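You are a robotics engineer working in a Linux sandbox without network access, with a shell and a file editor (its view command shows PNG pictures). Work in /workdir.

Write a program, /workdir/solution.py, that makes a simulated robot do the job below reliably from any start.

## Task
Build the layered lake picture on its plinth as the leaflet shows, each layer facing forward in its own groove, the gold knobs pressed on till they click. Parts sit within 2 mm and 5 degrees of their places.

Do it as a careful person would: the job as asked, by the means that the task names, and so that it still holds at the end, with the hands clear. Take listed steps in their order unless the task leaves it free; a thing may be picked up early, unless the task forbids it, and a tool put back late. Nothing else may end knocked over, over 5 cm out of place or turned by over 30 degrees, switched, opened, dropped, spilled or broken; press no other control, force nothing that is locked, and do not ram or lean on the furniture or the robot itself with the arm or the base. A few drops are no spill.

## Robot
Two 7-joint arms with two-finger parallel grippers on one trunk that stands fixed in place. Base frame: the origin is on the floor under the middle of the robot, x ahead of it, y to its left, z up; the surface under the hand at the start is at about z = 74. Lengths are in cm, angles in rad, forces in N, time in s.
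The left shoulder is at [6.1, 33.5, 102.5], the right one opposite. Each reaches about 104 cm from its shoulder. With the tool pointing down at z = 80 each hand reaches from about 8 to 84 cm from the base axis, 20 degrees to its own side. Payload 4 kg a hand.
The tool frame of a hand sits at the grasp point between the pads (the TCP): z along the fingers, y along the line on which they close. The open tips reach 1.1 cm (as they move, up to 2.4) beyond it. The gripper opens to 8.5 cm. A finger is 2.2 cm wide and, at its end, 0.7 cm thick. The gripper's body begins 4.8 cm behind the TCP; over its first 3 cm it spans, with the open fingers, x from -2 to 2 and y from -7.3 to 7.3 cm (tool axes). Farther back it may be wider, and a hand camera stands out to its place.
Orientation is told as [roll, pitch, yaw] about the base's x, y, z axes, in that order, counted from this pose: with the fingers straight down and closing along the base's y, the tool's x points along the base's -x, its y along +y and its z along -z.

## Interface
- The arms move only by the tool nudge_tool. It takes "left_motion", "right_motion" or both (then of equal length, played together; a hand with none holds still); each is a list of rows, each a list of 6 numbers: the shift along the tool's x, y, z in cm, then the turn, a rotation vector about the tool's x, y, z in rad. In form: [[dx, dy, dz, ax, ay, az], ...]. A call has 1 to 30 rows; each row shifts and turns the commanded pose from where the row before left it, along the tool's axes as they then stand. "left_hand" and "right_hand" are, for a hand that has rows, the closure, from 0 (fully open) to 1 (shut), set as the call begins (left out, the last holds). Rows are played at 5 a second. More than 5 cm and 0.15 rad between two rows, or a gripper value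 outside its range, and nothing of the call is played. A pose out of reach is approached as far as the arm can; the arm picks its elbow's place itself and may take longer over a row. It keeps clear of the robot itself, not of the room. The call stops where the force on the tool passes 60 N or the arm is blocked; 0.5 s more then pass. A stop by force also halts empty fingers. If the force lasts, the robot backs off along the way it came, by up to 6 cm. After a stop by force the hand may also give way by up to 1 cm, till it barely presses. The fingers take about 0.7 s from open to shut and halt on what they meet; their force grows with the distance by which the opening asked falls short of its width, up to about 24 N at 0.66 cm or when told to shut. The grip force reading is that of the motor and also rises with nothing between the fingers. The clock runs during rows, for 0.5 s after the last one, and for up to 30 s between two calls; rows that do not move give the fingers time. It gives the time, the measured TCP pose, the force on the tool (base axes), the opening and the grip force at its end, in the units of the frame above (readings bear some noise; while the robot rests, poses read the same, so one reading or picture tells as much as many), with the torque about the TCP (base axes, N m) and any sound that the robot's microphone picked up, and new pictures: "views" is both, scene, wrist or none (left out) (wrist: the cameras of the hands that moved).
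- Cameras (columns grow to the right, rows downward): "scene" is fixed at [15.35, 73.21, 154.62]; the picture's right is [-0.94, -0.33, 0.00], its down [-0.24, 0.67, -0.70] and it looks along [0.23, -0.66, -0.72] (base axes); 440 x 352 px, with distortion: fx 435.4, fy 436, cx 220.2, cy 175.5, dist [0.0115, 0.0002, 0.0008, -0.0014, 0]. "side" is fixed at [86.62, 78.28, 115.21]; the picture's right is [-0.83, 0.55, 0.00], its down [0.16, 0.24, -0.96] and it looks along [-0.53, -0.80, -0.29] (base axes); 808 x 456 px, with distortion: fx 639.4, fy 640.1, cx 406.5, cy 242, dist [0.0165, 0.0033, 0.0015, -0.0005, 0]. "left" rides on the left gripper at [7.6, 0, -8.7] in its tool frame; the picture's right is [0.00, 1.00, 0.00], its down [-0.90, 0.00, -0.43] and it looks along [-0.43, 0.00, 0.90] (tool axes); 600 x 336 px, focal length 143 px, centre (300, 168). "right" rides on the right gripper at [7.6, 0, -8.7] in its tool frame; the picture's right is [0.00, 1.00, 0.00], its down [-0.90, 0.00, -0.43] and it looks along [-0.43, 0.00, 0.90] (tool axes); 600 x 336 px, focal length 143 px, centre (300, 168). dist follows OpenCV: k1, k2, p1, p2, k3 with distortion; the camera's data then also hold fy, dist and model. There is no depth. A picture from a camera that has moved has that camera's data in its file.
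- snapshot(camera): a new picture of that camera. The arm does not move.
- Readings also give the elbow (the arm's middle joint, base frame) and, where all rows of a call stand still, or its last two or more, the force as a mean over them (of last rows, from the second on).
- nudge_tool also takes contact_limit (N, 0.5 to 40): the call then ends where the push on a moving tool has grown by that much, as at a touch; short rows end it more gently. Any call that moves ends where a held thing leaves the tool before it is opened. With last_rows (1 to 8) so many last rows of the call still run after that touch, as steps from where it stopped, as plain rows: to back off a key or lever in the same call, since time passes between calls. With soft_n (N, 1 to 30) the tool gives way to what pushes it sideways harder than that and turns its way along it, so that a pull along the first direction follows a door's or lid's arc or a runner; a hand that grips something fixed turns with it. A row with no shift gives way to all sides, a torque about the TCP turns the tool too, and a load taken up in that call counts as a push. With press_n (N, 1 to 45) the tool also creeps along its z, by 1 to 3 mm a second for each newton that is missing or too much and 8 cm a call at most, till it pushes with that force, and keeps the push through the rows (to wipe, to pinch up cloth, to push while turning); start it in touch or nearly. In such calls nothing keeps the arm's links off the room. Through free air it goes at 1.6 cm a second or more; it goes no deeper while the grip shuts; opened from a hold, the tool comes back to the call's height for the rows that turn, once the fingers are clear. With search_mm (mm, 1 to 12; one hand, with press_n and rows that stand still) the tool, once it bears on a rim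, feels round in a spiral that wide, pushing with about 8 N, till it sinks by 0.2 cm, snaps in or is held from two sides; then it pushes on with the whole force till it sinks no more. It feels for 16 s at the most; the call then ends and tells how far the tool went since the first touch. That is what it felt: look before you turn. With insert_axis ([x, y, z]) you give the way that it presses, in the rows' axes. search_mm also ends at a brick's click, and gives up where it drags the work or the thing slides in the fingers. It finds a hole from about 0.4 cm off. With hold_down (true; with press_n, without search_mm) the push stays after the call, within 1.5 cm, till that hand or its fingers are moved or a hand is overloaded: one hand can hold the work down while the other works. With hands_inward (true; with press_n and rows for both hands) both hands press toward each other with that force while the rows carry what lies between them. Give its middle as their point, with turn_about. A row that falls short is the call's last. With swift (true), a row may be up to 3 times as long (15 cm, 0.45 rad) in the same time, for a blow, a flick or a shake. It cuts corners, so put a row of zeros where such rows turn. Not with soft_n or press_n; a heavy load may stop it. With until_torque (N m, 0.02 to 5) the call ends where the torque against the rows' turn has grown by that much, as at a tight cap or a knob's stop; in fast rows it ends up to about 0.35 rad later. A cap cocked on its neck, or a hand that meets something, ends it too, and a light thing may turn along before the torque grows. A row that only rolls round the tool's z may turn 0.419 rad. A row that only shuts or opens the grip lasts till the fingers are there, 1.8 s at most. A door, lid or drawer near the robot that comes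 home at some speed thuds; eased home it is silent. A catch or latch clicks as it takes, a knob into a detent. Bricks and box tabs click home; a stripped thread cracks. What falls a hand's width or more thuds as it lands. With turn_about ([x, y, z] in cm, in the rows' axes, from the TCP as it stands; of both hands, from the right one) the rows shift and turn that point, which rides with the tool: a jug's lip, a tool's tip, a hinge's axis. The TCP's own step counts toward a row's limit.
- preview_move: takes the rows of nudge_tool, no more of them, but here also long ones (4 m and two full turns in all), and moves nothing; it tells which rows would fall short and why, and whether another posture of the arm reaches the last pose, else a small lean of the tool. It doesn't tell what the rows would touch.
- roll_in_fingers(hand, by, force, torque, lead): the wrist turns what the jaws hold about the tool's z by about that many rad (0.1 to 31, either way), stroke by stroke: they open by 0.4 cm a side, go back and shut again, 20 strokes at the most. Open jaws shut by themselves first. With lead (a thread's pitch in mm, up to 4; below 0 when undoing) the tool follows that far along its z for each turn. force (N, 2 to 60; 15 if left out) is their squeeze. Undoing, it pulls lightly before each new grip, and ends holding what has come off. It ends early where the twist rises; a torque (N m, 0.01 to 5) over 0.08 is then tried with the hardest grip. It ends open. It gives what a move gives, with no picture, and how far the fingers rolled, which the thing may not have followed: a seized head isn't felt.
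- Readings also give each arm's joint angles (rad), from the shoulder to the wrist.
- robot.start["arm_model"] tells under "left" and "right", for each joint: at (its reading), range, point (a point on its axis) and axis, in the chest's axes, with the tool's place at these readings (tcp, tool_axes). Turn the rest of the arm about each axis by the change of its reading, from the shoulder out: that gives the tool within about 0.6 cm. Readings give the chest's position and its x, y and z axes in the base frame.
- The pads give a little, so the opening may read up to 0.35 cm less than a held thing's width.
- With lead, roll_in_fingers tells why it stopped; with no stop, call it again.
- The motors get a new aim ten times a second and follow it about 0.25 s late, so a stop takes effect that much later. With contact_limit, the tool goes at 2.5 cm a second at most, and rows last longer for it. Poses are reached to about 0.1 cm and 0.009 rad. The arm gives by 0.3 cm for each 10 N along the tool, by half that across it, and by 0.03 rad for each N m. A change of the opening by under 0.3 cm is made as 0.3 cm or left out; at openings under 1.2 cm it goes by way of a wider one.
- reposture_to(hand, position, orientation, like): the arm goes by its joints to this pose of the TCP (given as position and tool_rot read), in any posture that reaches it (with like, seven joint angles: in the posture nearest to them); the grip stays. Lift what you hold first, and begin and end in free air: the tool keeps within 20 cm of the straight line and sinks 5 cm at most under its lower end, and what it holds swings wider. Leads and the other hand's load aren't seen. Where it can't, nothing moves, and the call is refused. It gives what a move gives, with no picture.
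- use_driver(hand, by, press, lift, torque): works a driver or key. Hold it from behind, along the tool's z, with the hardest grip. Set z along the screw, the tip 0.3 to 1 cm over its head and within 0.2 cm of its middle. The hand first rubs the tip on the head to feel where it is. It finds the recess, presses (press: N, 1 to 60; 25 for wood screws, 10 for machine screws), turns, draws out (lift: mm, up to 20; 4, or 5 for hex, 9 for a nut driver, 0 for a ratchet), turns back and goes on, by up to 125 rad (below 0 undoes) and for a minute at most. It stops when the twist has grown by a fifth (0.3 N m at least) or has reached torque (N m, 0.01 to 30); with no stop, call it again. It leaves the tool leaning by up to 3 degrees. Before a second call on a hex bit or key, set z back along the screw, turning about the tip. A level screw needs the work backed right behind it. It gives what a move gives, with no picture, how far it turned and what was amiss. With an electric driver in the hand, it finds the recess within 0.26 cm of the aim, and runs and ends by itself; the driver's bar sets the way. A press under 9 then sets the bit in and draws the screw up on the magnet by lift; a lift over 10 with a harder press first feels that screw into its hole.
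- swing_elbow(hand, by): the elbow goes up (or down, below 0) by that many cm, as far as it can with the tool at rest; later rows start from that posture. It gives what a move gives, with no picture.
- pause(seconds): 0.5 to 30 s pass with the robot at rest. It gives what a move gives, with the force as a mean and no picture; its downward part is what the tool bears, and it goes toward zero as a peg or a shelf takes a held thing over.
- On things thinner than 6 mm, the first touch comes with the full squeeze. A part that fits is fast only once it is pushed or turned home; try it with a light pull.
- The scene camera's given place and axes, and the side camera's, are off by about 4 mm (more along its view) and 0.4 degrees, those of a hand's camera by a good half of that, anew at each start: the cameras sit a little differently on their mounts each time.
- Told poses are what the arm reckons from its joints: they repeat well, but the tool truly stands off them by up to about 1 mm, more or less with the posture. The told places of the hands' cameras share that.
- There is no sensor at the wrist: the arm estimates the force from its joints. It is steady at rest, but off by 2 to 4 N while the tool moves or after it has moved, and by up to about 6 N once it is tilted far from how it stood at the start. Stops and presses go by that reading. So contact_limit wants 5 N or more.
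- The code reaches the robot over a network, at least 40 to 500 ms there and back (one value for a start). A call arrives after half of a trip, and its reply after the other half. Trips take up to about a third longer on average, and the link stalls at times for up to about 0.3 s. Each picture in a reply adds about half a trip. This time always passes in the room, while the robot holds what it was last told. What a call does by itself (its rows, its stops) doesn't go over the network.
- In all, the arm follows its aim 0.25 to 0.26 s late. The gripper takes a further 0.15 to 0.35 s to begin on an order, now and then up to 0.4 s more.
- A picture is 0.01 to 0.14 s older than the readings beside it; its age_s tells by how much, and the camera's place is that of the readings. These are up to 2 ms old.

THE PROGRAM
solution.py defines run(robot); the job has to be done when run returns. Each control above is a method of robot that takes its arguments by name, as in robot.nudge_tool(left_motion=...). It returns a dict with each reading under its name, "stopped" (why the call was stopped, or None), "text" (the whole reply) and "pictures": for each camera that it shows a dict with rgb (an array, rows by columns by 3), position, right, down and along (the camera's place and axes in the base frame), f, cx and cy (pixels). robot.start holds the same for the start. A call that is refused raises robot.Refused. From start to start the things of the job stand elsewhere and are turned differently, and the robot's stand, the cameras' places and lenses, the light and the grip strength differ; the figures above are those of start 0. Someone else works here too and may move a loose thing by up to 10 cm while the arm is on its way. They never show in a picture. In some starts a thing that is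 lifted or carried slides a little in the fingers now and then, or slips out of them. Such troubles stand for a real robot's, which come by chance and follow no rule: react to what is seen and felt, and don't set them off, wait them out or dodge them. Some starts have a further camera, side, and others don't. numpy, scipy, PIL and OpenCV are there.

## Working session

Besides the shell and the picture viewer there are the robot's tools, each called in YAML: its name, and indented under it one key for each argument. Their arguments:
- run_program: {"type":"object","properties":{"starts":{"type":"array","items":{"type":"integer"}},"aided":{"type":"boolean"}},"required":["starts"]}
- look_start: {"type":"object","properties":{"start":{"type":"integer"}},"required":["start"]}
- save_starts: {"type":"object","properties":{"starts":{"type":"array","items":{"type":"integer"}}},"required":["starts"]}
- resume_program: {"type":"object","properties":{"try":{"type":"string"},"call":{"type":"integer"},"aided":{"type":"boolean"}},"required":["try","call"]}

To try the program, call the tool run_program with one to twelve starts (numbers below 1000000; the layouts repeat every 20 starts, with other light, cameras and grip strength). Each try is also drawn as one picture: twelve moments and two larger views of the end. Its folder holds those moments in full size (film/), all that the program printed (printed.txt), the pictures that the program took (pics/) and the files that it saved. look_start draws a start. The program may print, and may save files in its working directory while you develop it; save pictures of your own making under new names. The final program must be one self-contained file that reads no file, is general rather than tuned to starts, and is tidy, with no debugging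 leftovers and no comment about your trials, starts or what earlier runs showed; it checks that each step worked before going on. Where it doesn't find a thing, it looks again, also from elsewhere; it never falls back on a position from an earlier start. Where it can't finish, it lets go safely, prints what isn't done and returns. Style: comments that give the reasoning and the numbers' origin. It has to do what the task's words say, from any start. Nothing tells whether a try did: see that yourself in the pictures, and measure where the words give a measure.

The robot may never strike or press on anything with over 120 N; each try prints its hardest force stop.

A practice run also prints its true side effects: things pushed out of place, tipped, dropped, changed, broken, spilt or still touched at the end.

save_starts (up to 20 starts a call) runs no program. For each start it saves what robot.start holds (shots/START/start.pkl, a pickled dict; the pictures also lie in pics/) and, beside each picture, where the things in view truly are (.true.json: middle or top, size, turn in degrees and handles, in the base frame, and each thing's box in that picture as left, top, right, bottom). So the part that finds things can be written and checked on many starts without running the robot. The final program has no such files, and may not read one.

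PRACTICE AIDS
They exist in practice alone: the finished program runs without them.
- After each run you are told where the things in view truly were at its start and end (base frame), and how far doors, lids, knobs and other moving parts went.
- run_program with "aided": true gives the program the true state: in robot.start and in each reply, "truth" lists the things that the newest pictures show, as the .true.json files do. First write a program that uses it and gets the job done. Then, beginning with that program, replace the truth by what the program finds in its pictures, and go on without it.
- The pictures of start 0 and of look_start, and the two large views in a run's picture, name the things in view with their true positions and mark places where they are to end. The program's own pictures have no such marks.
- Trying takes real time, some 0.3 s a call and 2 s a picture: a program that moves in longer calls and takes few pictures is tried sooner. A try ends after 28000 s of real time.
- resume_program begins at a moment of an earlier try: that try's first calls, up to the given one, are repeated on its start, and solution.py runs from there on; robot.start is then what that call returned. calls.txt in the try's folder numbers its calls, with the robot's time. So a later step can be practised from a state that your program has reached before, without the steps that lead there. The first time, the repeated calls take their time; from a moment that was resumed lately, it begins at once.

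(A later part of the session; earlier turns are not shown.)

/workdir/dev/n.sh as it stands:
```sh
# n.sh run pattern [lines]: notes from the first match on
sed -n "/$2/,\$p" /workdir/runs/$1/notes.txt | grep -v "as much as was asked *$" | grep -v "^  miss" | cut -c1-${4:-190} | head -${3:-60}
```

View /tmp/m.png

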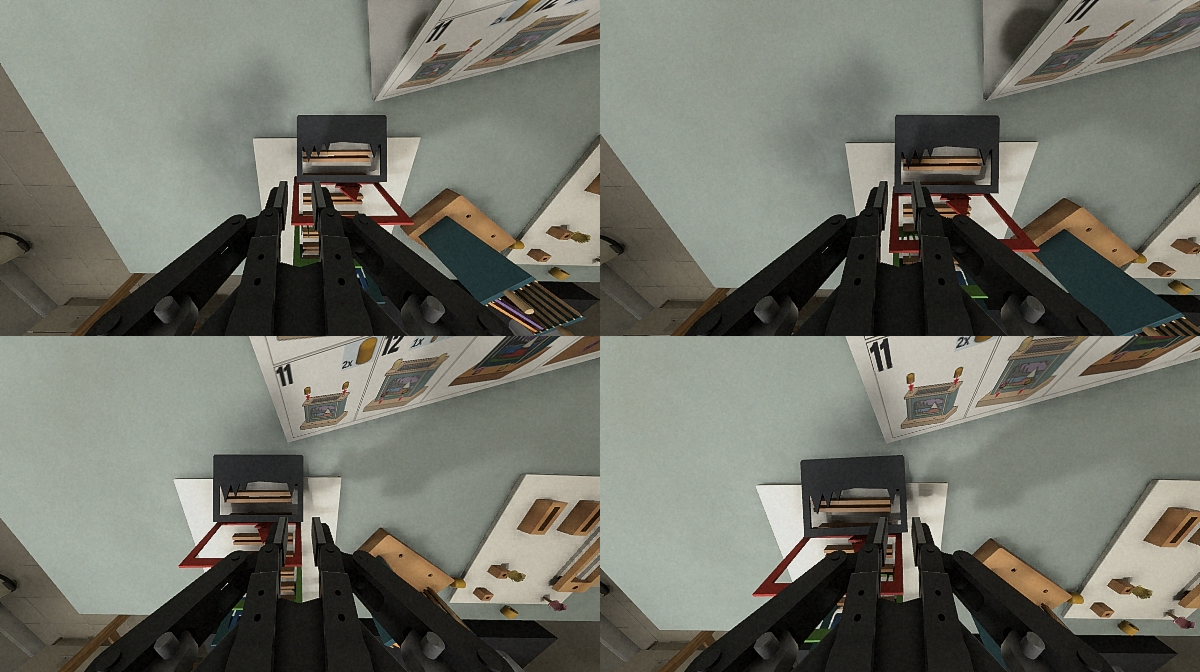

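```bash
cd /workdir; python3 dev/fin.py; python3 dev/lint.py dev/final.py; cp dev/final.py solution.py; wc -l solution.py; cp solution.py bak/solution_046.py; rm -rf bak/src_046; cp -r src bak/src_046; grep -n "open(\|pickle\|truth" solution.py | head
```

```text
2762 lines; long: []
never used: ['run']
unused in cue {'view'}
2761 solution.py
```

```bash
cd /workdir; grep -n "def take_up" -A75 src/n_rescue.py | cut -c1-130; grep -n "def travel" -A50 src/b_arm.py | cut -c1-130
```

```text
149:    def take_up(self, hand, kind, part, grip, boxes):
150-        """Measure a big part from nearby, and grip it along the tool's axis. Returns its pose in the tool's frame."""
151-        views, hull = [], np.r_[body_points(grip.opening), grip.fingers]
152-        for y in (5, -5, 0):
153-            way = [part * grip.pose * BACK * Pose([0, share * y, 0]) for share in (1, 0.6, 0.3)]
154-            if not y or (self.effort(hand, way) < np.inf and all(clearance(pose(hull), boxes) > 1 for pose in way)):
155-                hand.travel(way[0], 0 if views else CLEAR + 8, grip.opening)
156-                views.append(hand.look())
157-        # Its height is the least sure, so the fit starts from two.
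158-        part, fit = max((refine(views, part.raised(z), kind.edges, [0.3] * 3 + [0.05] * 3, (10, 6, 3, 1.5),
159-                                lambda view: boxes) for z in (0, 0.7)), key=lambda found: found[1].share)
160-        note("  near", len(views), views[-1].index, fit.x[:3], np.degrees(fit.x[3:]), fit.error[:3], fit.count, fit.sought)
161-        if fit.share < 0.4:
162-            raise Trouble("the %s isn't where it was" % kind.name)
163-        hand.move(part * grip.pose * Pose([0, 0, -5]))
164-        return self.close_on(hand, part, grip.pose, grip.width, SLACK + 0.2)
165-
166-    def rescue(self, kind, seats):
167-        """Pick a big part up from wherever it lies. Returns the hand that has it in a usual grip, and how."""
168-        part, views, stains = self.seek(kind)
169-        boxes = self.furniture() + self.standing(kind, part)
170-        cost, hand, grip, handover = self.plan_rescue(kind, part, views, stains, boxes, seats)
171-        # A layer that stands hard by the frame leaves no room for a finger; once it lies, its cut-out does.
172-        tip = cost > 65 and kind in LAYERS[1:] and tilt_of(part) < 35 and self.plan_tip(part, boxes)
173-        if tip:
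174-            self.tip_over(*tip)
175-        if tip or cost == np.inf:
176-            raise Trouble("the %s can't be gripped as it lies" % kind.name)
177-        taker = self.other(hand)
178-        if handover and taker not in self.calibrated:
179-            self.use(taker)
180-        self.use(hand)
181-        self.misses.append(part * grip.pose)
182-        held = self.take_up(hand, kind, part, grip, boxes)
183-        hand.safe = CLEAR + 12
184-        hand.move((hand.aim.raised(3), 0.6))
185-        if not handover:
186-            return hand, held
187-        hand.travel(handover[0] * held.inv, hand.safe)
188-        self.parked.discard(taker)
189-        held = self.take_up(taker, kind, *handover, hand_boxes(hand.aim, grip.width))
190-        # Should the part not go in, it is set down before the plinth or behind it, wherever there is more room.
191-        x, y, _ = self.plinth.p
192-        x += (12 + 5 * abs(self.plinth.R[0, 0])) * np.sign(self.leaflet.p[0] + 18 - 2 * x)
193-        self.last = Pose([x, y, TABLE - 1], self.plinth.R @ seats[0].R)
194-        taker.origin = self.last * held.inv, taker.origin[1]
195-        taker.safe, self.active = hand.safe, taker
196-        hand.let_go(grip.opening, 0)
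197-        hand.move((hand.aim * BACK, 2))
198-        self.park(hand)
199-        return taker, held
252:    def travel(self, goal, height=0.0, opening=None):
253-        """Go to the goal by way of the height; by the joints where rows can't do it."""
254-        if abs(self.q[2]) > 1.0:              # rows let the elbow drift sideways over time
255-            self.call("swing_elbow", hand=self.side, by=30)
256-        way = self.route(goal, height, self.aim, self.q)
257-        if way:
258-            self.arrive(self.play(way[0], opening))
259-            return
260-
261-        def high(pose):                       # going by the joints, the tool may sink by some cm on the way
262-            return pose.at_height(max(pose.p[2], min(height + 4, self.chain.ceiling(pose))))
263-
264-        # The change of posture ends over the goal, or nearer to the place where the arm has most freedom.
265-        inward = (self.chain.points[1] * [1, 0.7, 0] + [36, 0, 0] - goal.p) * [1, 1, 0]
266-        for share in (0, 0.3, 0.6, 1):
267-            via = high(goal.shifted(share * inward))
268-            q = self.chain.posture(via)
269-            if q is not None and (share == 0 or self.route(goal, height, via, q)):
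270-                self.move(high(self.aim), opening=opening)
271-                with suppress(Awkward):
272-                    self.reposture(via, q)
273-                    return self.arrive(self.play(self.route(goal, height, via, q)[0] if share else self.line(goal)))
274-        raise Awkward("out of the %s hand's reach" % self.side)
275-
276-    def reposture(self, goal, q):
277-        angles = Rotation.from_matrix(goal.R @ HAND_DOWN).as_euler("xyz")
278-        self.call("reposture_to", hand=self.side, position=(goal.p - self.bias).tolist(),
279-                  orientation=angles.tolist(), like=q.tolist())
280-        self.aim = self.pose if self.reply["stopped"] else goal
281-        self.arrive(self.reply["stopped"])
282-
283-    def grip(self, opening):
284-        """Drive the fingers to this opening (cm) and wait for them."""
285-        self.play([self.aim], opening)
286-        return self.width
287-
288-    def pinch(self, width):
289-        """Close on a frail thing in the least steps there are (0.3 cm, about 12 N) till it is held."""
290-        def bears(opening):
291-            self.play([self.aim] * 3, opening)
292-            return self.reply[self.side + "_gripper_force"] > 11
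293-
294-        for opening in np.arange(width + 0.24, width - 1.1, -0.31):
295-            if bears(opening) and bears(None):          # the motor's force also rises while the fingers move
296-                break
297-        return self.width
298-
299-    def rise(self, by):
300-        """Go up by that much, or as far as the arm reaches."""
301-        with suppress(Awkward):
302-            self.move(self.aim.raised(by))
```

```bash
cd /workdir; sed -n 1,148p src/n_rescue.py | cut -c1-130; grep -n "def \|^class " src/g_fallen.py
```

```text
    # ---- big parts that have fallen

    def furniture(self):
        """What the gripper has to keep off at all times, the table aside."""
        x, y, z = PLINTH
        # The leaflet leans back by 35 degrees.
        return [Box(self.leaflet * Pose(R=turn([0, 0.6, 0])), [0, -32, 0], [30, 32, 32]),
                Box(self.plinth, [-x, -y, -z], [x, y, 0]),
                *(Box(self.rack_pose * Pose([0, RACK_PITCH * k, 0]), *RAILS) for k in range(-3, 4)),
                *(Box(board, np.negative(BOARD), [*BOARD[:2], 0]) for board in (self.board, self.rack_board)),
                Box(Pose([0, self.right.chain.wall, 0]), [0, -50, 0], [150, 0, 200]),
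                *(Box(Pose(hand.chain.points[1]), [-9, -9, -40], [9, 9, 10]) for hand in (self.left, self.right))]

    def standing(self, kind, part):
        """The big parts but this one. A layer on which it lies has been pushed over as far as its slot allows."""
        boxes = [Box(self.plinth * pose, low, high) for pose, low, high in self.built] + self.spare
        boxes += [Box(self.plinth * pose, [-0.4, -0.4, 0], [0.4, 0.4, PANEL[2] + PIN]) for pose, *_ in self.built[:2]]
        if not self.rack and len(self.built) < 3:
            return boxes + [Box(self.rack_pose, [-8, -13, 0], [8, 13, LAYER[2]])]
        for stand in (self.stand(layer) for layer in self.rack if layer is not kind):
            rim = stand.inv(part(border(kind.box, 0, 0.5)))
            across = np.sign(rim[:, 1].mean())
            touched = Box(Pose(), *LAYER_BOX).distance(rim).min() < 0.2
            boxes.append(Box(stand * leaning(across * touched), *LAYER_BOX))
        return boxes

    def seek(self, kind):
        """Find a big part that lies anyhow. Returns its pose, the pictures and their stains."""
        leaflet, *wooden = self.furniture()[:9]
        # What may have the part's colour is left out, and so is the floor before the table's edge.
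        alike = [leaflet, Box(Pose([self.board.p[0] - 21, 0, TABLE]), [-200, -200, -1], [0, 200, 0.5])]
        alike += [Box(self.plinth * pose, low, high) for pose, low, high in self.built[:2]]
        if not isinstance(kind, Layer):
            alike += self.standing(kind, self.last) + wooden * isinstance(kind, Plate)
        last = self.last(kind.middle)
        others = sorted((self.board.p, self.plinth.p, self.rack_board.p), key=lambda p: np.linalg.norm(p - last))
        for place in [last] + others:
            for height, radius in ((22, 20), (17, 5)):
                hand, views = self.left if place[1] > 0 else self.right, []
                self.use(hand)
                for yaw, shift in ((0, -11), (0, 11), (np.pi / 2, 11), (np.pi / 2, -11)):
                    with suppress(Awkward):
                        views.append(self.look_down(hand, place + about_z(yaw) @ [0, shift, 0], TOP + height,
                                                    [yaw, yaw + np.pi]))
                stains = [stain(view, kind, alike) for view in views]
                pose, cost = find_fallen(views, stains, kind, place, radius)
                note("  sought", kind.name, len(views), pose(kind.middle), "tilt %.0f cost %.2f" % (tilt_of(pose), cost))
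                place = pose(kind.middle)
                if cost > 0.3 or len(views) < 2:
                    break
            else:
                pose, fit = refine(views, kind.faced(pose, views, self.last), kind.edges,
                                   [0.3] * 3 + [0.06] * 3, (3, 2, 1.5))
                self.last = kind.on_table(pose)
                note("  found", views[-1].index, self.last(kind.middle), "tilt %.0f yaw %.0f" % (tilt_of(self.last), np.degrees(se
                return self.last, views, stains
        raise Trouble("the %s isn't to be seen" % kind.name)

    def handover(self, giver, kind, grip, seats):
        """How the other hand can take a part over: (a cost, the part's pose, that hand's grip).

        The hands meet high before the robot in a V, each coming from its own side.
        """
        taker, options = self.other(giver), [(np.inf, None, None)]
        toward = np.sign(taker.chain.points[1][1]) * Y
        for other in kind.usual:
            a, b = grip.pose.R[:, 2], other.pose.R[:, 2]
            room = min(box.distance(other.pose(np.r_[BODY, other.fingers])).min()
                       for box in hand_boxes(grip.pose, grip.width))
            if abs(a @ b) < 0.6 and room > 0.8:
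                strain = self.strain(taker, kind, other, seats)
                R = (np.c_[toward, -UP, np.cross(UP, toward)]
                     @ np.array([unit(a - b), unit(a + b), unit(np.cross(a, b))]))
                for yaw in (0, 0.4, -0.4):
                    part = Pose([46, 0, TOP + 22], about_z(yaw) @ R) * Pose(-kind.middle)
                    effort = (self.effort(giver, [part * grip.pose])
                              + self.effort(taker, [part * other.pose * BACK, part * other.pose]))
                    cost = 0.1 * effort + 0.2 * strain + 3 * max(3 - room, 0) + 2 * abs(yaw) + other.flaw
                    options.append((cost, part, other))
        return min(options, key=lambda option: option[0])

    def plan_rescue(self, kind, part, views, stains, boxes, seats):
        """The cheapest way to pick a part up: its cost, the hand, the grip, and the handover if one is needed."""
        def solid(points):
            """Judged from the two pictures that show the points most squarely; what none shows counts half."""
            best = sorted(zip(views, stains), key=lambda seen: -abs(unit(part.inv(seen[0].camera.p) - points[0])[1]))
            seen = np.array([view.sample(view.pixels(part(points))[None], pixels)[0] for view, pixels in best])
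            return np.mean([np.mean(away[:2] <= 0.5) if len(away) else 0.5
                            for away in (v[~np.isnan(v)] for v in seen.T)])

        ground, furniture, options = Ground(views, part(border(kind.box, 0.5))), self.furniture(), []
        for grip in kind.usual + kind.others(solid):
            tool = part * grip.pose
            if tool.R[2, 2] > -0.25 or not self_clear(tool):
                continue
            fingers, body = tool(grip.fingers - [0, 0, SLACK]), tool(body_points(grip.opening))
            if clearance(body, boxes) < 0.5 or clearance(fingers, furniture) <= 0:
                continue
            # The standing parts are light and give way, so the fingers may graze one if there is no better way.
            crowd = sum(np.maximum(margin - box.distance(points), 0).sum()
                        for box in boxes for points, margin in ((fingers, 0.35), (body, 1.2)))
            tried = sum(np.linalg.norm(miss.p - tool.p) < 1.5 and miss.R[:, 2] @ tool.R[:, 2] > 0.9
                        for miss in self.misses)
            cost = grip.flaw + 10 * crowd + 0.3 * ground.occupied(fingers) + 15 * (1 + tool.R[2, 2]) + 30 * tried
            options.append((cost, grip))
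        best = (np.inf, None, None, None)
        for (cost, grip), hand in product(sorted(options, key=lambda option: option[0]), (self.left, self.right)):
            tool = part * grip.pose
            if cost < best[0] and hand.chain.ceiling(tool) > CLEAR:
                cost += 0.1 * self.effort(hand, [tool * BACK, tool])
                if grip in kind.usual and self.strain(hand, kind, grip, seats) < np.inf:
                    best = min(best, (cost, hand, grip, None), key=lambda way: way[0])
                elif cost < best[0]:
                    more, *handover = self.handover(hand, kind, grip, seats)
                    best = min(best, (cost + more, hand, grip, handover), key=lambda way: way[0])
        note("  plan cost %.1f" % best[0], *(["FAIL"] if best[1] is None else [best[1].side, best[2].pose.p, best[2].pose.R[:, 2],
        return best

    def plan_tip(self, part, boxes):
        """The hand, and its first and last pose, for shut fingertips to draw a standing layer's top into the open."""
        top, across = part([0, 0, LAYER[2]]), unit(part.R[:, 1] * [1, 1, 0])
        hull, options = np.r_[body_points(0), finger_points(0, 0.2)], [(np.inf, None)]
        for way, hand, yaw, lean, aside in product((across, -across), (self.left, self.right), (0, np.pi),
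                                                   (0, 0.3, -0.3), (0, 0.5, 0.9)):
            # The tips are 2.2 cm wide and need not be centred on the edge; of leaning ones, the lower corner bears.
            first = (hand_down(top + aside * way, np.arctan2(way[1], way[0]) + yaw, lean)
                     * Pose([0, 0, -finger_reach(0)]))
            last = first.shifted((3 + (part.p - top) @ way) * way)          # 3 cm past upright
            if ((last.p - first.p) @ way > 1
                    and all(clearance(pose(hull), boxes) > 0.1 for pose in (first, last.raised(-1.5)))):
                room = min(clearance(last([[0, 0, 3]]) + 2 * way, boxes), 4)
                cost = 0.1 * self.effort(hand, [first.raised(5), first, last]) + aside - room
                options.append((cost, (hand, first, last)))
        return min(options, key=lambda option: option[0])[1]

    def tip_over(self, hand, first, last):
        note("  tip", hand.side, first.p, last.p, "lean %.0f" % (180 - tilt_of(first)))
        self.use(hand)
        hand.travel(first.raised(5), CLEAR, 0)
        hand.move(first.raised(2.5))
        start = first.at_height(hand.touch(first.p[2] - 0.8))
        if start.p[2] < first.p[2] + 1:         # higher up, they have met something else
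            hand.play(hand.line(start.shifted(last.p - first.p), 0.25), press_n=5,
                      insert_axis=(first.R.T @ -UP).tolist())
        note("  tipped", start.p - first.p, hand.pose.p - last.p)
        hand.rise(5)

10:def border(box, margin, spacing=2.0):
21:def box_edges(eye, box, cue, shown=lambda face: True):
36:class Grip:
39:    def __init__(self, pose, width, flaw=0.0):
44:    def fingers(self):
50:def grips_at(point, inward, closing, width, depth, slants, flaw=0.0):
58:class Big:
69:    def middle(self):
73:    def corners(self):
76:    def flipped(self, pose, axis):
79:    def on_table(self, pose):
83:    def edges(self, view, pose):
87:class Side(Big):
95:    def mask(colours):
101:    def edges(self, view, pose):
109:    def faced(self, pose, views, _):
111:        def share(view, points, mask):
114:        def merit(way):
123:    def others(self, _):
133:class Layer(Big):
142:    def __init__(self, name, colour, hues, band):
148:    def unlike(self, seen):
152:    def cue(self, view):
156:    def mask(self, colours):
163:    def faced(self, pose, _, last):
170:    def others(self, solid):
198:class Plate(Big):
207:    def mask(colours):
210:    def cue(self, view):
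213:    def faced(self, pose, *_):
217:    def others(_):
225:def stain(view, kind, boxes):
237:def find_fallen(views, stains, kind, centre, radius):
244:    def costs(p, R, far):
```

```bash
cd /workdir; sed -n 1,260p src/g_fallen.py | cut -c1-130
```

```text
# ---------------------------------------------------------------- fallen parts

X, Y = np.eye(3)[:2]
BACK = Pose([0, 0, -8])         # from a grip to the place from which the hand looks at it
SLACK = 0.5                     # by so much the ground may stop the fingertips short of a grip


def border(box, margin, spacing=2.0):
    """Points round a flat box's two long axes, halfway through it and this far outside it."""
    low, high = np.array(box, float)
    thin = np.argmin(high - low)
    middle, half = (low + high) / 2, np.diag((high - low) / 2 + margin)
    a, b = np.delete(half, thin, 0)
    corners = middle + np.array([a + b, a - b, -a - b, b - a])
    return np.concatenate([np.linspace(p, q, int(np.linalg.norm(q - p) / spacing) + 1, endpoint=False)
                           for p, q in zip(corners, np.roll(corners, -1, 0))])


def box_edges(eye, box, cue, shown=lambda face: True):
    """The outline of those faces of a box that are in sight and shown: their long edges with any other face."""
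    ends, edges = np.array(box), []
    for k in np.flatnonzero(ends[1] - ends[0] > 2):
        i, j = (k + 1) % 3, (k + 2) % 3
        for a, b in np.ndindex(2, 2):
            faces = (2 * a - 1) * np.eye(3)[i], (2 * b - 1) * np.eye(3)[j]
            seen = [(eye - ends[end]) @ face > 0 and shown(face) for end, face in zip((a, b), faces)]
            if seen[0] != seen[1]:
                line = ends + np.outer([0.3, -0.3], np.eye(3)[k])
                line[:, i], line[:, j] = ends[a, i], ends[b, j]
                edges.append(segment(*line, faces[int(seen[0])], cue, 0.12, 0.4))
    return edges


class Grip:
    """The tool's pose in a part's frame, the width between the pads, and a cost for what speaks against it."""

    def __init__(self, pose, width, flaw=0.0):
        self.pose, self.width, self.flaw = pose, width, flaw
        self.opening = 1.1 + 1.1 * width

    @property
    def fingers(self):
        """Points through the whole length of the fingers, in the tool's frame."""
        pads = finger_points(self.width, self.opening)
        return np.r_[pads, pads - [0, 0, 1.8]]


def grips_at(point, inward, closing, width, depth, slants, flaw=0.0):
    """Grips over an edge: the pads' leading corner passes the point by depth."""
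    return [Grip(Pose(point + (depth - 1.1 * abs(np.sin(slant))) * inward,
                      np.c_[np.cross(y, inward), y, inward] @ turn([0, slant, 0]))
                 * Pose([0, 0, -finger_reach(width)]), width, flaw + 15 + 4 * abs(slant))
            for y in (closing, -closing) for slant in slants]


class Big:
    """A big part. inner points lie on it and outer ones beside it, as it is seen from any side.

    usual holds the grips in which it can be fitted. others(solid) gives those that only serve to hand
    it over; solid(points) tells what share of these points the pictures don't show to lie in a hole.
    """
    name, box, inner, outer, usual = "", None, None, None, []
    plain = 4                   # so many of the usual grips suit its place in the kit
    rise = 6.0                  # how high over its seat it is held for a look

    @property
    def middle(self):
        return np.mean(self.box, 0)

    @property
    def corners(self):
        return np.array(list(product(*zip(*self.box))))

    def flipped(self, pose, axis):
        return pose * Pose(self.middle, turn(np.pi * axis)) * Pose(-self.middle)

    def on_table(self, pose):
        """The pose, raised if it was measured to reach into the table."""
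        return pose.raised(max(TABLE - pose(self.corners)[:, 2].min(), 0))

    def edges(self, view, pose):
        return box_edges(pose.inv(view.camera.p), self.box, self.cue(view))


class Side(Big):
    name, box = "side", SIDE_BOX
    inner, outer = np.r_[border(box, -0.4), border(box, -1.8)], border(box, 0.7, 1.3)
    # The pads take the panel's back and the ribs, or, where the wrist can't turn so, its narrow ends.
    usual = [Grip(hand_down([RIB / 2, 0, PANEL[2] - 3.0 + finger_reach(width)], yaw), width, 15 * (width > 2))
             for yaw, width in ((np.pi / 2, 1.4), (-np.pi / 2, 1.4), (0, 6.0), (np.pi, 6.0))]

    @staticmethod
    def mask(colours):
        """The teal panel, or pale ribs with dark grooves between them."""
        grooves = ndimage.grey_closing(colours.light, 5) - colours.light > 0.3
        ribbed = ndimage.binary_opening(ndimage.binary_closing(grooves, np.ones((5, 5))), np.ones((7, 7)))
        return ndimage.binary_dilation(ribbed) | colours.teal

    def edges(self, view, pose):
        """The outline of the teal faces; from over the ribs, that of the whole side against the pale ground."""
        eye = pose.inv(view.camera.p)
        if unit(eye - self.middle)[0] < 0.6:
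            return box_edges(eye, (self.box[0], PANEL), lambda rgb: -3 * woodness(rgb), lambda face: face[0] < 1)
        edges = [edge for edge in box_edges(eye, self.box, lambda rgb: ink(rgb) / 2) if edge.points[:, 2].max() > 0]
        return edges + [segment([0.3, -1.5, -TENON], [0.3, 1.5, -TENON], -UP, ink, 0.24)]

    def faced(self, pose, views, _):
        """Of the four ways round, the one with teal on its back and the tenon's wood at its foot."""
        def share(view, points, mask):
            return view.sample(view.pixels(points), np.float32(mask)).mean() * view.shows(points).all()

        def merit(way):
            back = way([[-PANEL[0], y, z] for y in (-2, -1, 0, 1, 2) for z in (2, 4, 6, 8)])
            tenon = way([[0, y, -0.8] for y in (-1.5, -1.1, 1.1, 1.5)])
            return sum(unit(back.mean(0) - view.camera.p) @ way.R[:, 0] * (2 * share(view, back, view.colours.teal) - 1)
                       * view.shows(back).all() + share(view, tenon, view.colours.dyed(-70, -25, 0.15))
                       for view in views)

        return max([pose] + [self.flipped(pose, axis) for axis in np.eye(3)], key=merit)

    def others(self, _):
        grips = []
        for z in (1.5, 3.5, 5.5):
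            for sign in (-1, 1):
                middle = np.array([RIB / 2, 0, z])
                grips += grips_at(middle + 0.7 * sign * X, -sign * X, Y, 6.0, 1.3, (0, -0.5, 0.5))
                grips += grips_at(middle + PANEL[1] * sign * Y, -sign * Y, X, 1.4, 2.5, (0, -0.5, 0.5))
        return grips


class Layer(Big):
    box, rise = LAYER_BOX, PANEL[2] + 3.5
    # The top bar sits deep in the pads. A lean serves where the rack is too near for the elbow;
    # a shift toward the camera's side, or a shallow hold, where something is in the way.
    usual = [Grip(hand_down([-shift * np.cos(yaw), 0, LAYER[2] - depth], yaw, lean) * Pose([0, 0, -finger_reach(0)]),
                  2 * LAYER[1], flaw)
             for lean, depth, shift, flaw in ((0, 2.8, 0, 0), (0.45, 2.1, 0, 0), (0, 2.8, 3, 12), (0, 1.5, 0, 15))
             for yaw in (0, np.pi)]

    def __init__(self, name, colour, hues, band):
        """colour is its tint against the table's; up to the height band it is solid."""
        self.name, self.colour, self.hues, self.band = name, colour, hues, band
        self.inner = np.r_[border(self.box, -0.4), [[x, 0, band - 0.5] for x in range(-4, 5, 2)]]
        self.outer = np.array([*border(self.box, 0.4), *([x, 0, 8] for x in range(-4, 5, 2) if band < 8)])

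    def unlike(self, seen):
        """How far a tint is from its own; lightness counts less, as it depends on the shade."""
        return np.linalg.norm((seen - self.colour) * [1, 1, 0.3], axis=-1)

    def cue(self, view):
        """Its own colour, so that a bar's inner edge isn't taken for the outer one."""
        return lambda rgb: -self.unlike(tint(rgb) - view.colours.base)

    def mask(self, colours):
        if self.hues:
            return colours.dyed(*self.hues, 0.27)
        # Grey, and darker than what lies either side of it; a shadow is wider.
        return ((colours.strength < 0.2)
                & (colours.light < np.minimum(ndimage.grey_closing(colours.light, 35) - 0.35, -0.3)))

    def faced(self, pose, _, last):
        """A layer falls on its lower edge and topples over that, so its length keeps its way."""
        even = not 1.5 < self.band < 8          # the outline doesn't tell top from bottom
        if pose.R[2, 2] < -0.3 or (even and pose.R[:, 2] @ (UP + 0.05 * (pose(self.middle) - last.p) * [1, 1, 0]) < 0):
            pose = self.flipped(pose, X)
        return pose if pose.R[:, 0] @ last.R[:, 0] > 0 else self.flipped(pose, UP)

    def others(self, solid):
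        """By its faces at any edge, or, with one finger through the cut-out, by a bar's two edges."""
        w, t, h = LAYER
        bar = 1.15 if self.band < 1.5 else 0.97
        rims = [(np.array([s * w, 0, z]), -s * X) for s in (-1, 1) for z in np.linspace(1.6, 8.5, 13)]
        rims += [(np.array([x, 0, h / 2 + s * h / 2]), -s * UP) for s in (-1, 1) for x in np.linspace(-5.4, 5.4, 9)]
        grips = []
        for point, inward in rims:
            grips += grips_at(point, inward, Y, 2 * t, 2.1, (0, -0.35, 0.35, -0.7, 0.7, -1.0, 1.0))
            finger = [point + (bar + a) * inward + b * np.cross(inward, Y)
                      for a in (0.5, 1.1) for b in (-1, -0.3, 0.3, 1)]
            doubt = solid(np.array(finger)) if self.band < 8 else 1
            for sign in (-1, 1) if doubt <= 0.5 else ():
                middle = point + bar / 2 * inward + sign * t * Y
                grips += grips_at(middle, -sign * Y, inward, bar, 2 * t + 0.3, (0, -0.45, 0.45), 60 * doubt)
        return grips


# The leaflet's order, from the back to the front.
LAYERS = [Layer("sky layer", (0.48, -0.67, -0.4), (-90, -53), 9.6),
          Layer("mountain layer", (0.2, 0.3, -0.8), (45, 90), 4.8),
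          Layer("pines layer", (0.02, -0.03, -1.2), None, 3.9),
          Layer("lake layer", (-0.42, 0.43, -0.7), (120, 153), 3.4),
          Layer("boat layer", (0.85, -0.08, -0.95), (-25, 5), 2.0),
          Layer("reeds layer", (-0.15, -0.55, -0.4), (-140, -100), 1.7),
          Layer("window mount", (-0.27, 0.04, -1.15), (153, 195), 1.1)]


class Plate(Big):
    name, box, plain = "top plate", PLATE_BOX, 2
    inner = np.r_[border(box, -0.35), [[s * 6.0, y, -0.35] for s in (-1, 1) for y in (-1.5, 0, 1.5)]]
    outer = np.r_[border(box, 0.6), [[x, y, -0.35] for x in range(-4, 5, 2) for y in (-1, 1)]]
    # The pads take the long edges, and end 0.6 cm under the plate or on what it lies on.
    usual = [Grip(hand_down([0, 0, finger_reach(2 * PLATE[1]) - PLATE[2] - under], yaw), 2 * PLATE[1], 1 - under)
             for under in (0.6, 0.1) for yaw in (0, np.pi)]

    @staticmethod
    def mask(colours):
        return colours.wood

    def cue(self, view):
        return lambda rgb: 3 * woodness(rgb)

    def faced(self, pose, *_):
        return pose if pose.R[2, 2] > 0 else self.flipped(pose, X)

    @staticmethod
    def others(_):
        """By its faces, at an end or at a long bar."""
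        (x, y, t), slants = PLATE, (0, -0.5, 0.5, -0.9, 0.9)
        rims = [(np.array([s * x, 0, -t / 2]), -s * X) for s in (-1, 1)]
        rims += [(np.array([k * 6.6, s * y, -t / 2]), -s * Y) for s in (-1, 1) for k in (-1, 1)]
        return [grip for point, inward in rims for grip in grips_at(point, inward, UP, t, 2.2, slants)]


def stain(view, kind, boxes):
    """How many pixels each pixel is from the part's colour, below 0 within it; nan where these boxes are seen."""
    pixels = np.indices(view.rgb.shape[:2])[::-1].reshape(2, -1).T
    known = view.shows(view.on_level(pixels, TABLE), boxes, 0.3) & (view.rays(pixels)[:, 2] < -0.2)
    known = known.reshape(view.rgb.shape[:2])
    mask = ndimage.binary_opening(kind.mask(view.colours) & known, np.ones((2, 2)))
    blobs, _ = ndimage.label(mask)
    mask &= np.bincount(blobs.ravel())[blobs] > 40
    away = ndimage.distance_transform_edt(~mask) - ndimage.distance_transform_edt(mask)
    return np.float32(np.where(known, away, np.nan))


def find_fallen(views, stains, kind, centre, radius):
    """The pose of a big part that lies anyhow, and its cost: 0 is a perfect fit, 0.35 as good as none.

    Many poses are tried, each with one axis level; the best breed, in ever finer steps.
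    """
    points, count = np.float32(np.r_[kind.inner, kind.outer] - kind.middle), len(kind.inner)

    def costs(p, R, far):
        world = points @ np.float32(R).transpose(0, 2, 1) + np.float32(p)[:, None]
        total = np.maximum(TABLE - 0.7 - world[..., 2].min(1), 0)
        for view, pixels in zip(views, stains):
            away = view.sample(view.pixels(world), pixels) * np.linalg.norm(p - view.camera.p, axis=1)[:, None] / view.f
            cost = np.c_[np.clip((away[:, :count] + 0.2) / far, 0, 1), np.clip(0.3 - 1.5 * away[:, count:], 0, 0.6)]
            # The part may be hidden in one picture, so none has more say than this.
            total = total + np.minimum(np.nan_to_num(cost, nan=0.35).mean(1), 0.42) / len(views)
        return total

    rng, n, brood = np.random.default_rng(0), 30000, 15
    rolled = np.array([np.roll(np.eye(3), k, 0) for k in range(3)])
    R = Rotation.from_euler("ZX", rng.uniform(-np.pi, np.pi, (n, 2))).as_matrix() @ rolled[rng.integers(3, size=n)]
    p = np.c_[centre[:2] + rng.uniform(-radius, radius, (n, 2)),
              TABLE + rng.exponential(2.0, n) - (R[:, 2] @ points[:count].T).min(1)]
    for size in 2.5 * 0.8 ** np.arange(16):
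        cost = costs(p, R, max(1.5 * size, 0.6))
```

```bash
cd /workdir; grep -n "def close_on" -A32 src/*.py | cut -d- -f2- | cut -c1-130; grep -n "def clearance" -A10 src/*.py | cut -d- -f2- | cut -c1-130; grep -n "def finger_points" -A14 src/*.py | cut -d- -f2- | cut -c1-130;  grep -n "def finger_reach" -A6 src/*.py | cut -d- -f2- | cut -c1-130; cat dev/e22.py; cat dev/b.sh; grep -n "def reposture\|def posture" -A22 src/b_arm.py | sed -n 1,30p | cut -c1-130
```

```text
src/m_builder.py:266:    def close_on(hand, part, grip, width, slack=0.0, frail=False):
267-        """Go straight on to a part and grip it; the tips may meet the ground up to slack before they are there."""
268-        start, goal, opening = hand.aim, part * grip, hand.width
269-        if hand.advance(goal, 0.5, 8):
270-            if np.linalg.norm(hand.pose.p - goal.p) > slack:
271-                hand.move(start)
272-                raise Trouble("the fingers met something on their way")
273-            # They stay on it with about 5 N, for all that they reach further as they shut.
274-            hand.play([hand.aim * Pose([0, 0, finger_reach(opening) - finger_reach(width) + 0.15])])
275-        got = hand.pinch(width) if frail else hand.grip(0)
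276-        note("  gripped %.2f %.0f N" % (got, hand.reply[hand.side + "_gripper_force"]), goal.inv(hand.pose.p))
277-        if abs(got - width) > 0.08 + 0.08 * width:
278-            hand.grip(opening)
279-            hand.move(start)
280-            raise Trouble("the fingers closed to %.2f cm, not %.2f" % (got, width))
281-        hand.origin = goal, opening
282-        # The pads turn and centre the part; only its place along them stays as it was seen.
283-        held = hand.look().tool.inv * part
284-        hand.held = Pose(np.array([1, 0, 1]) * held.p + [0, grip.inv.p[1], 0], grip.inv.R)
285-        return hand.held
286-
287-    def fetch(self, hand, kind, seats, from_kit):
288-        """Take a big part in a grip that will do at one of its seats. Returns the hand that has it, and how."""
289-        return self.rescue(kind, seats) if self.astray else (hand, from_kit(hand, kind, seats))
290-
291-    def set_side(self, hand):
292-        # The far one first, so that the second needn't pass over it.
293-        slots = [flat(sign * SLOT[0], SLOT[1], 0, np.pi * (sign > 0)) for sign in (-1, 1)]
294-        slot = max((slot for slot in slots if not any(np.allclose(slot.p, pose.p) for pose, *_ in self.built)),
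295-                   key=lambda slot: np.linalg.norm((self.plinth * slot).p - self.board.p))
296-        hand, held = self.fetch(hand, Side(), [slot], self.take_side)
297-        hand.safe = max(hand.safe, CLEAR + 9)
298-        hand.move((hand.aim.raised(2.4), 0.8))
src/f_small.py:213:def clearance(points, boxes):
214-    return min(points[:, 2].min() - TABLE, *(box.distance(points).min() for box in boxes))
215-
216-
217-class Ground:
218-    """What the pictures show of the other loose things round a part, which lies within these points."""
219-
220-    def __init__(self, views, points):
221-        self.maps = []
222-        for view in views:
223-            # 1 for bare ground, -1 for a thing, 0 for the part itself and for deep shade.
src/f_small.py:180:def finger_points(width, opening):
181-    """The pads and the links behind them, all the way from this opening to a part's width."""
182-    near, far, tip = width / 2 + 0.1, opening / 2, finger_reach(width)
183-    return np.r_[filled([-1.1, near, tip - 2], [1.1, far + 0.66, tip], 0.7),
184-                 filled([-0.7, far + 1.35, tip - 2], [0.7, far + 1.35, tip - 0.65], 0.7)]
185-
186-
187-@cache
188-def body_points(opening):
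189-    """The hand behind the fingers, from the description and from pictures of it.
190-
191-    In turn: the linkage, which widens toward the body; the body; the camera and its arm; the box opposite;
192-    the shelf behind them; the wrist.
193-    """
194-    links = [filled([-1.9, 0, -1.3 - k], [1.9, min(opening / 2 + 2.2 + 0.75 * k, 7.3), -1.3 - k], 1.5)
src/c_view.py:9:def finger_reach(opening):
10-    """How far the tips stand beyond the TCP; they move on an arc as they shut."""
11-    return 2.4 - 1.3 * (max(opening, 0.0) / 8.5) ** 2.6
12-
13-
14-class Box:
15-    """A box given by its frame and its lower and upper corner in that frame."""

def run(robot):
    robot=Spy(robot)
    L = pickle.load(open('/workdir/runs/042_start502/log.pkl', 'rb'))
    for k in ('arm_model',): robot.start.setdefault(k,pickle.load(open('/workdir/shots/2/start.pkl','rb'))[k])
    b = Builder(robot); T = {}
    for e in L:
        h = getattr(b, e['side']); h.fix = Pose(e['fp'], e['fR'])
        if h.table is None: h.table = table_tint(View(e['pic'], Pose(), e['w']))
        for t in e['truth'] or []: T[t['name']] = t
    P = lambda n, z: flat(*T[n]['centre'][:2], z, np.radians(T[n]['yaw']))
    b.plinth, b.board, b.rack_board = P('picture plinth', 76.4), P('picture frame board', 74.8) * flat(0,0,0,np.pi/2), P('picture layer board', 74.8) * flat(0,0,0,np.pi/2)
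    b.rack_pose = b.rack_board * flat(0, 0, 0, np.pi / 2)
    v=View(L[0]['pic'],Pose(),L[0]['w']); v.colours=Colours(v.rgb,b.right.table)
    b.leaflet = find_leaflet(v, (b.board.p + b.rack_board.p) / 2); b.right.chain.wall = b.board.p[1] - WALL
    b.calibrated = {b.left, b.right}; b.parked = {b.left}
    for s in (-1, 1): b.built.append((flat(s * SLOT[0], SLOT[1], 0, np.pi * (s > 0)), *SIDE_BOX))
    b.marks=[(p,top_edges) for p,*_ in b.built]
    for k in range(2): b.built.append((Pose([0, SLOT[1] + GROOVE_PITCH * (3 - k), 0]), *LAYER_BOX))
    T0={}
    for e in L[::-1]:
        for t in e['truth'] or []: T0[t['name']] = t
    b.rack_pose=flat(*T0['reeds layer']['centre'][:2],74.8,np.radians(T0['reeds layer']['yaw']))
    b.rack={l:int(round(b.rack_pose.inv(T0[l.name]['centre'])[1]/RACK_PITCH)) for l in LAYERS[2:]}; note(b.rack.values())
    b.parked={b.right}; b.left.closure = 1 - b.left.width / 8.5
    trav=Hand.travel
    def travel(self,goal,height=0.0,opening=None):
        try: return trav(self,goal,height,opening)
        except Awkward:
            note('   NO WAY',self.side,sys._getframe(1).f_code.co_name,goal.p,goal.R[:,2],goal.R[:,0],height,self.q,self.chain.posture(goal),self.chain.ceiling(goal))
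            NO.append(dict(side=self.side,gp=goal.p,gR=goal.R,h=height,q=self.q,ap=self.aim.p,aR=self.aim.R,start={k:robot.start[k] for k in ('arm_model','chest position','chest axes')})); pickle.dump(NO,open('no.pkl','wb'))
            raise
    Hand.travel=travel; NO=[]
    first=[1]
    def set_layer(hand,kind):
        if first: first.pop(); b.last,b.astray=b.stand(kind),True; b.use(hand); b.seek_plinth(hand)
        b.set_layer(hand,kind)
    try:
        b.attempt(set_layer,b.left,LAYERS[2]); print('done')
    except Exception:
        note(traceback.format_exc()[-900:]); print('CRASH')
    finally: save()
cd /workdir; sh dev/mk.sh; cat dev/lib.py dev/rec.py dev/${1:-e9}.py > solution.py; python3 dev/lint.py
79:    def posture(self, pose, swings=(0.0, 0.3, -0.3, 0.6, -0.6), margin=0.15):
80-        """An elbow-up posture that reaches the pose with room at all stops, or None."""
81-        wrist = pose.p - self.wrist * pose.R[:, 2] - self.points[0]
82-        heading = np.arctan2(wrist[1], wrist[0])
83-        roll = (heading - pose.yaw) * self.axes[0][2]
84-        for swing in swings:
85-            q = self.solve(pose, [heading * self.axes[0][2], 0.6, swing, 1.5, 0, 1.1, -roll])
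86-            if q is not None and self.room(wrap(q)) > margin and q[5] > 0.15 and abs(q[4]) < 2.0 and self.off_wall(q):
87-                return wrap(q)
88-        return None
89-
90-
91-class Hand:
92-    """One arm with its gripper and camera."""
93-
94-    def __init__(self, robot, side):
95-        self.robot, self.side = robot, side
96-        self.chain = Chain(robot.start, side)
97-        self.closure = 0.0
98-        self.fix = Pose()             # the camera's true frame within the told one
99-        self.safe = CLEAR             # the height at which hand and load pass over everything
100-        self.origin = None            # where it gripped what it holds, and with what opening it came
101-        self.held = Pose()            # the last thing that it gripped, in the tool's frame
--
276:    def reposture(self, goal, q):
277-        angles = Rotation.from_matrix(goal.R @ HAND_DOWN).as_euler("xyz")
278-        self.call("reposture_to", hand=self.side, position=(goal.p - self.bias).tolist(),
279-                  orientation=angles.tolist(), like=q.tolist())
280-        self.aim = self.pose if self.reply["stopped"] else goal
281-        self.arrive(self.reply["stopped"])
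```

```bash
cd /workdir; sh dev/n.sh 045_start502 "." 70 190; grep -n "reposture\|efused" runs/045_start502/calls.txt | head
```

```text
dict_values([3, -3, 2, 0, -2])
== set_layer ['pines layer'] left 0 t273
  sought plinth [38.5  3.6 76.4]
  plinth 0 [0.31 0.85 0.02] 4.04 [0.02 0.01] 158 191
  sought pines layer 4 [54.93 28.15 76.2 ] tilt 63 cost 0.09
  sought pines layer 4 [55.01 28.1  76.22] tilt 64 cost 0.09
  found 8 [54.84 28.14 75.97] tilt 68 yaw -88 374 440
  plan cost 61.6 left [5.96 1.95 6.78] [ 0. -1.  0.] 0.97 tilt 22 1
   NO WAY left take_up [56.82 27.26 85.92] [-0.38 -0.01 -0.92] [-0.92 -0.03  0.38] 100.7 [ 0.04  0.77  0.19  1.03 -0.13  1.35  1.7 ] [-0.04  0.97 -0.3   1.03  0.16  1.55  2.89] 107.412787751
!! set_layer out of the left hand's reach 18 
== set_layer ['pines layer'] left 20 t307
  sought pines layer 4 [54.97 28.23 75.93] tilt 65 cost 0.07
  sought pines layer 4 [55.05 28.18 76.14] tilt 63 cost 0.09
  found 17 [54.85 28.13 75.99] tilt 68 yaw -88 380 440
  plan cost 70.5 left [-5.96  2.19  7.24] [ 0.   -0.9  -0.43] 0.97 tilt 3 5
  near 3 20 [ 0.03 -0.79 -0.29] [-0.19  0.1  -0.19] [0.01 0.03 0.01] 252 263
  gripped 0.00 31 N [-0.01 -0.   -0.04]
!! set_layer the fingers closed to 0.00 cm, not 0.97 47 
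== set_layer ['pines layer'] left 49 t354
  sought pines layer 4 [55.08 28.14 75.93] tilt 65 cost 0.07
  sought pines layer 4 [55.01 28.34 76.14] tilt 64 cost 0.08
  found 29 [54.97 28.29 75.94] tilt 68 yaw -88 377 440
  plan cost 66.8 left [5.96 2.19 6.67] [ 0.   -0.9  -0.43] 0.97 tilt 4 2
  near 3 32 [-0.01 -0.11  0.  ] [-0.02 -0.02  0.34] [0.01 0.03 0.01] 229 248
  gripped 0.00 31 N [ 0.03 -0.02  0.07]
!! set_layer the fingers closed to 0.00 cm, not 0.97 76 
== set_layer ['pines layer'] left 78 t398
  sought pines layer 4 [55.07 28.07 76.03] tilt 65 cost 0.07
  sought pines layer 4 [55.04 27.98 76.31] tilt 65 cost 0.09
  found 41 [54.94 28.09 75.92] tilt 69 yaw -86 371 440
  plan cost 73.4 left [-5.96  1.95  7.35] [ 0. -1.  0.] 0.97 tilt 21 1
   #96 t431 repos l {'hand': 'left'} [ 51.93  27.43 104.77] F [ 0.3  0.3 -1.3] w 2.21  [-0.04  0.68 -0.28  0.96  0.09  1.87  2.86]
  near 2 43 [-0.01  0.2   0.24] [ 2.16  0.46 -1.09] [0.02 0.04 0.02] 141 159
  gripped 0.00 31 N [-0.02 -0.07 -0.  ]
!! set_layer the fingers closed to 0.00 cm, not 0.97 106 
== set_layer ['pines layer'] left 108 t454
   before swing [ 0.53  1.08  1.41  1.21 -0.85  1.85 -2.54]
   #109 t457 swing l {'hand': 'left', 'by': 30} [54.24 33.76 92.76] F [ 3.  -1.  -0.2] w 2.21 left hand out of reach, approached as far as the arm can: row 1 [ 0.21  0.78  0.45  1.19 -0.25  
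  sought pines layer 4 [55.13 28.44 76.21] tilt 66 cost 0.08
  sought pines layer 4 [55.08 28.5  76.28] tilt 66 cost 0.09
  found 52 [54.97 28.6  75.9 ] tilt 69 yaw -86 366 440
  plan cost 83.5 left [5.96 1.95 5.62] [ 0. -1.  0.] 0.97 tilt 21 1
   #127 t498 repos l {'hand': 'left'} [ 48.43  25.25 104.65] F [ 0.9 -0.6  0.1] w 2.21  [-0.05  0.6  -0.36  1.13  0.09  1.78  2.79]
  near 3 55 [0.04 0.13 0.15] [ 0.98 -0.41  0.4 ] [0.02 0.03 0.02] 190 204
  gripped 0.00 29 N [ 0.    0.02 -0.46]
!! set_layer the fingers closed to 0.00 cm, not 0.97 139 
== set_layer ['pines layer'] left 141 t514
  sought pines layer 4 [55.06 28.27 76.14] tilt 65 cost 0.08
  sought pines layer 4 [55.03 28.39 76.32] tilt 65 cost 0.09
  found 64 [54.9  28.37 75.99] tilt 69 yaw -84 376 440
  plan cost 94.0 left [5.96 2.19 7.82] [ 0.   -0.9  -0.43] 0.97 tilt 5 2
  near 3 67 [ 0.02 -0.06 -0.1 ] [-0.28 -0.11  0.19] [0.02 0.03 0.05] 127 135
  gripped 0.85 39 N [0.02 0.02 0.02]
  ~true in hand 68 pines layer [-1.9   6.15  3.19] tilt 71
  near 2 70 [ 0.13  0.47 -0.17] [ 1.35 -0.15 -0.16] [0.06 0.01 0.04] 174 191
  gripped 0.27 33 N [ 0.   -0.02  0.01]
  ~true in hand 71 pines layer [ 1.16 -0.06  4.7 ] tilt 38
   NO WAY right reach [44.44 -1.58 99.35] [ 0.24  0.36 -0.9 ] [-0.49 -0.76 -0.43] 104.7 [ 0.34  0.13 -0.07  1.6  -0.46  1.01  2.69] [ 0.57  0.24  0.    1.87 -0.31  0.64 -2.51] 135.2595536751
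!! set_layer out of the right hand's reach 186 
  ~true in hand 72 pines layer [ 1.14 -0.16  4.65] tilt 38
   NO WAY right recover [52.87  2.5  87.65] [ 0.24  0.36 -0.9 ] [-0.49 -0.76 -0.43] 104.7 [ 0.34  0.13 -0.07  1.6  -0.46  1.01  2.69] [ 0.55  0.6   0.    1.74 -0.46  0.44 -2.31] 128.46250454
== set_layer ['pines layer'] left 205 t667
  sought pines layer 4 [45.46 -4.54 75.65] tilt 95 cost 0.04
  sought pines layer 4 [45.46 -4.51 75.39] tilt 98 cost 0.01
  found 80 [45.47 -4.34 75.7 ] tilt 96 yaw 1 397 440
  plan cost 27.4 right [5.96 1.95 7.35] [ 0. -1.  0.] 0.97 tilt 11 0
  near 3 83 [ 0.13 -0.86  0.08] [-0.28 -0.16 -0.05] [0.02 0.04 0.01] 253 330
  gripped 0.85 39 N [ 0.05  0.   -0.43]
  ~true in hand 84 pines layer [ 2.44 -6.04  2.22] tilt 96
   #237 t738 repos r {'hand': 'right'} [ 39.97   0.02 111.57] F [-1.2  1.7  1.5] w 0.85  [ 0.34  0.15  0.04  1.77 -0.85  1.11 -1.52]
248:248 431.2 s reposture_to
279:279 498.2 s reposture_to
389:389 738.2 s reposture_to
```

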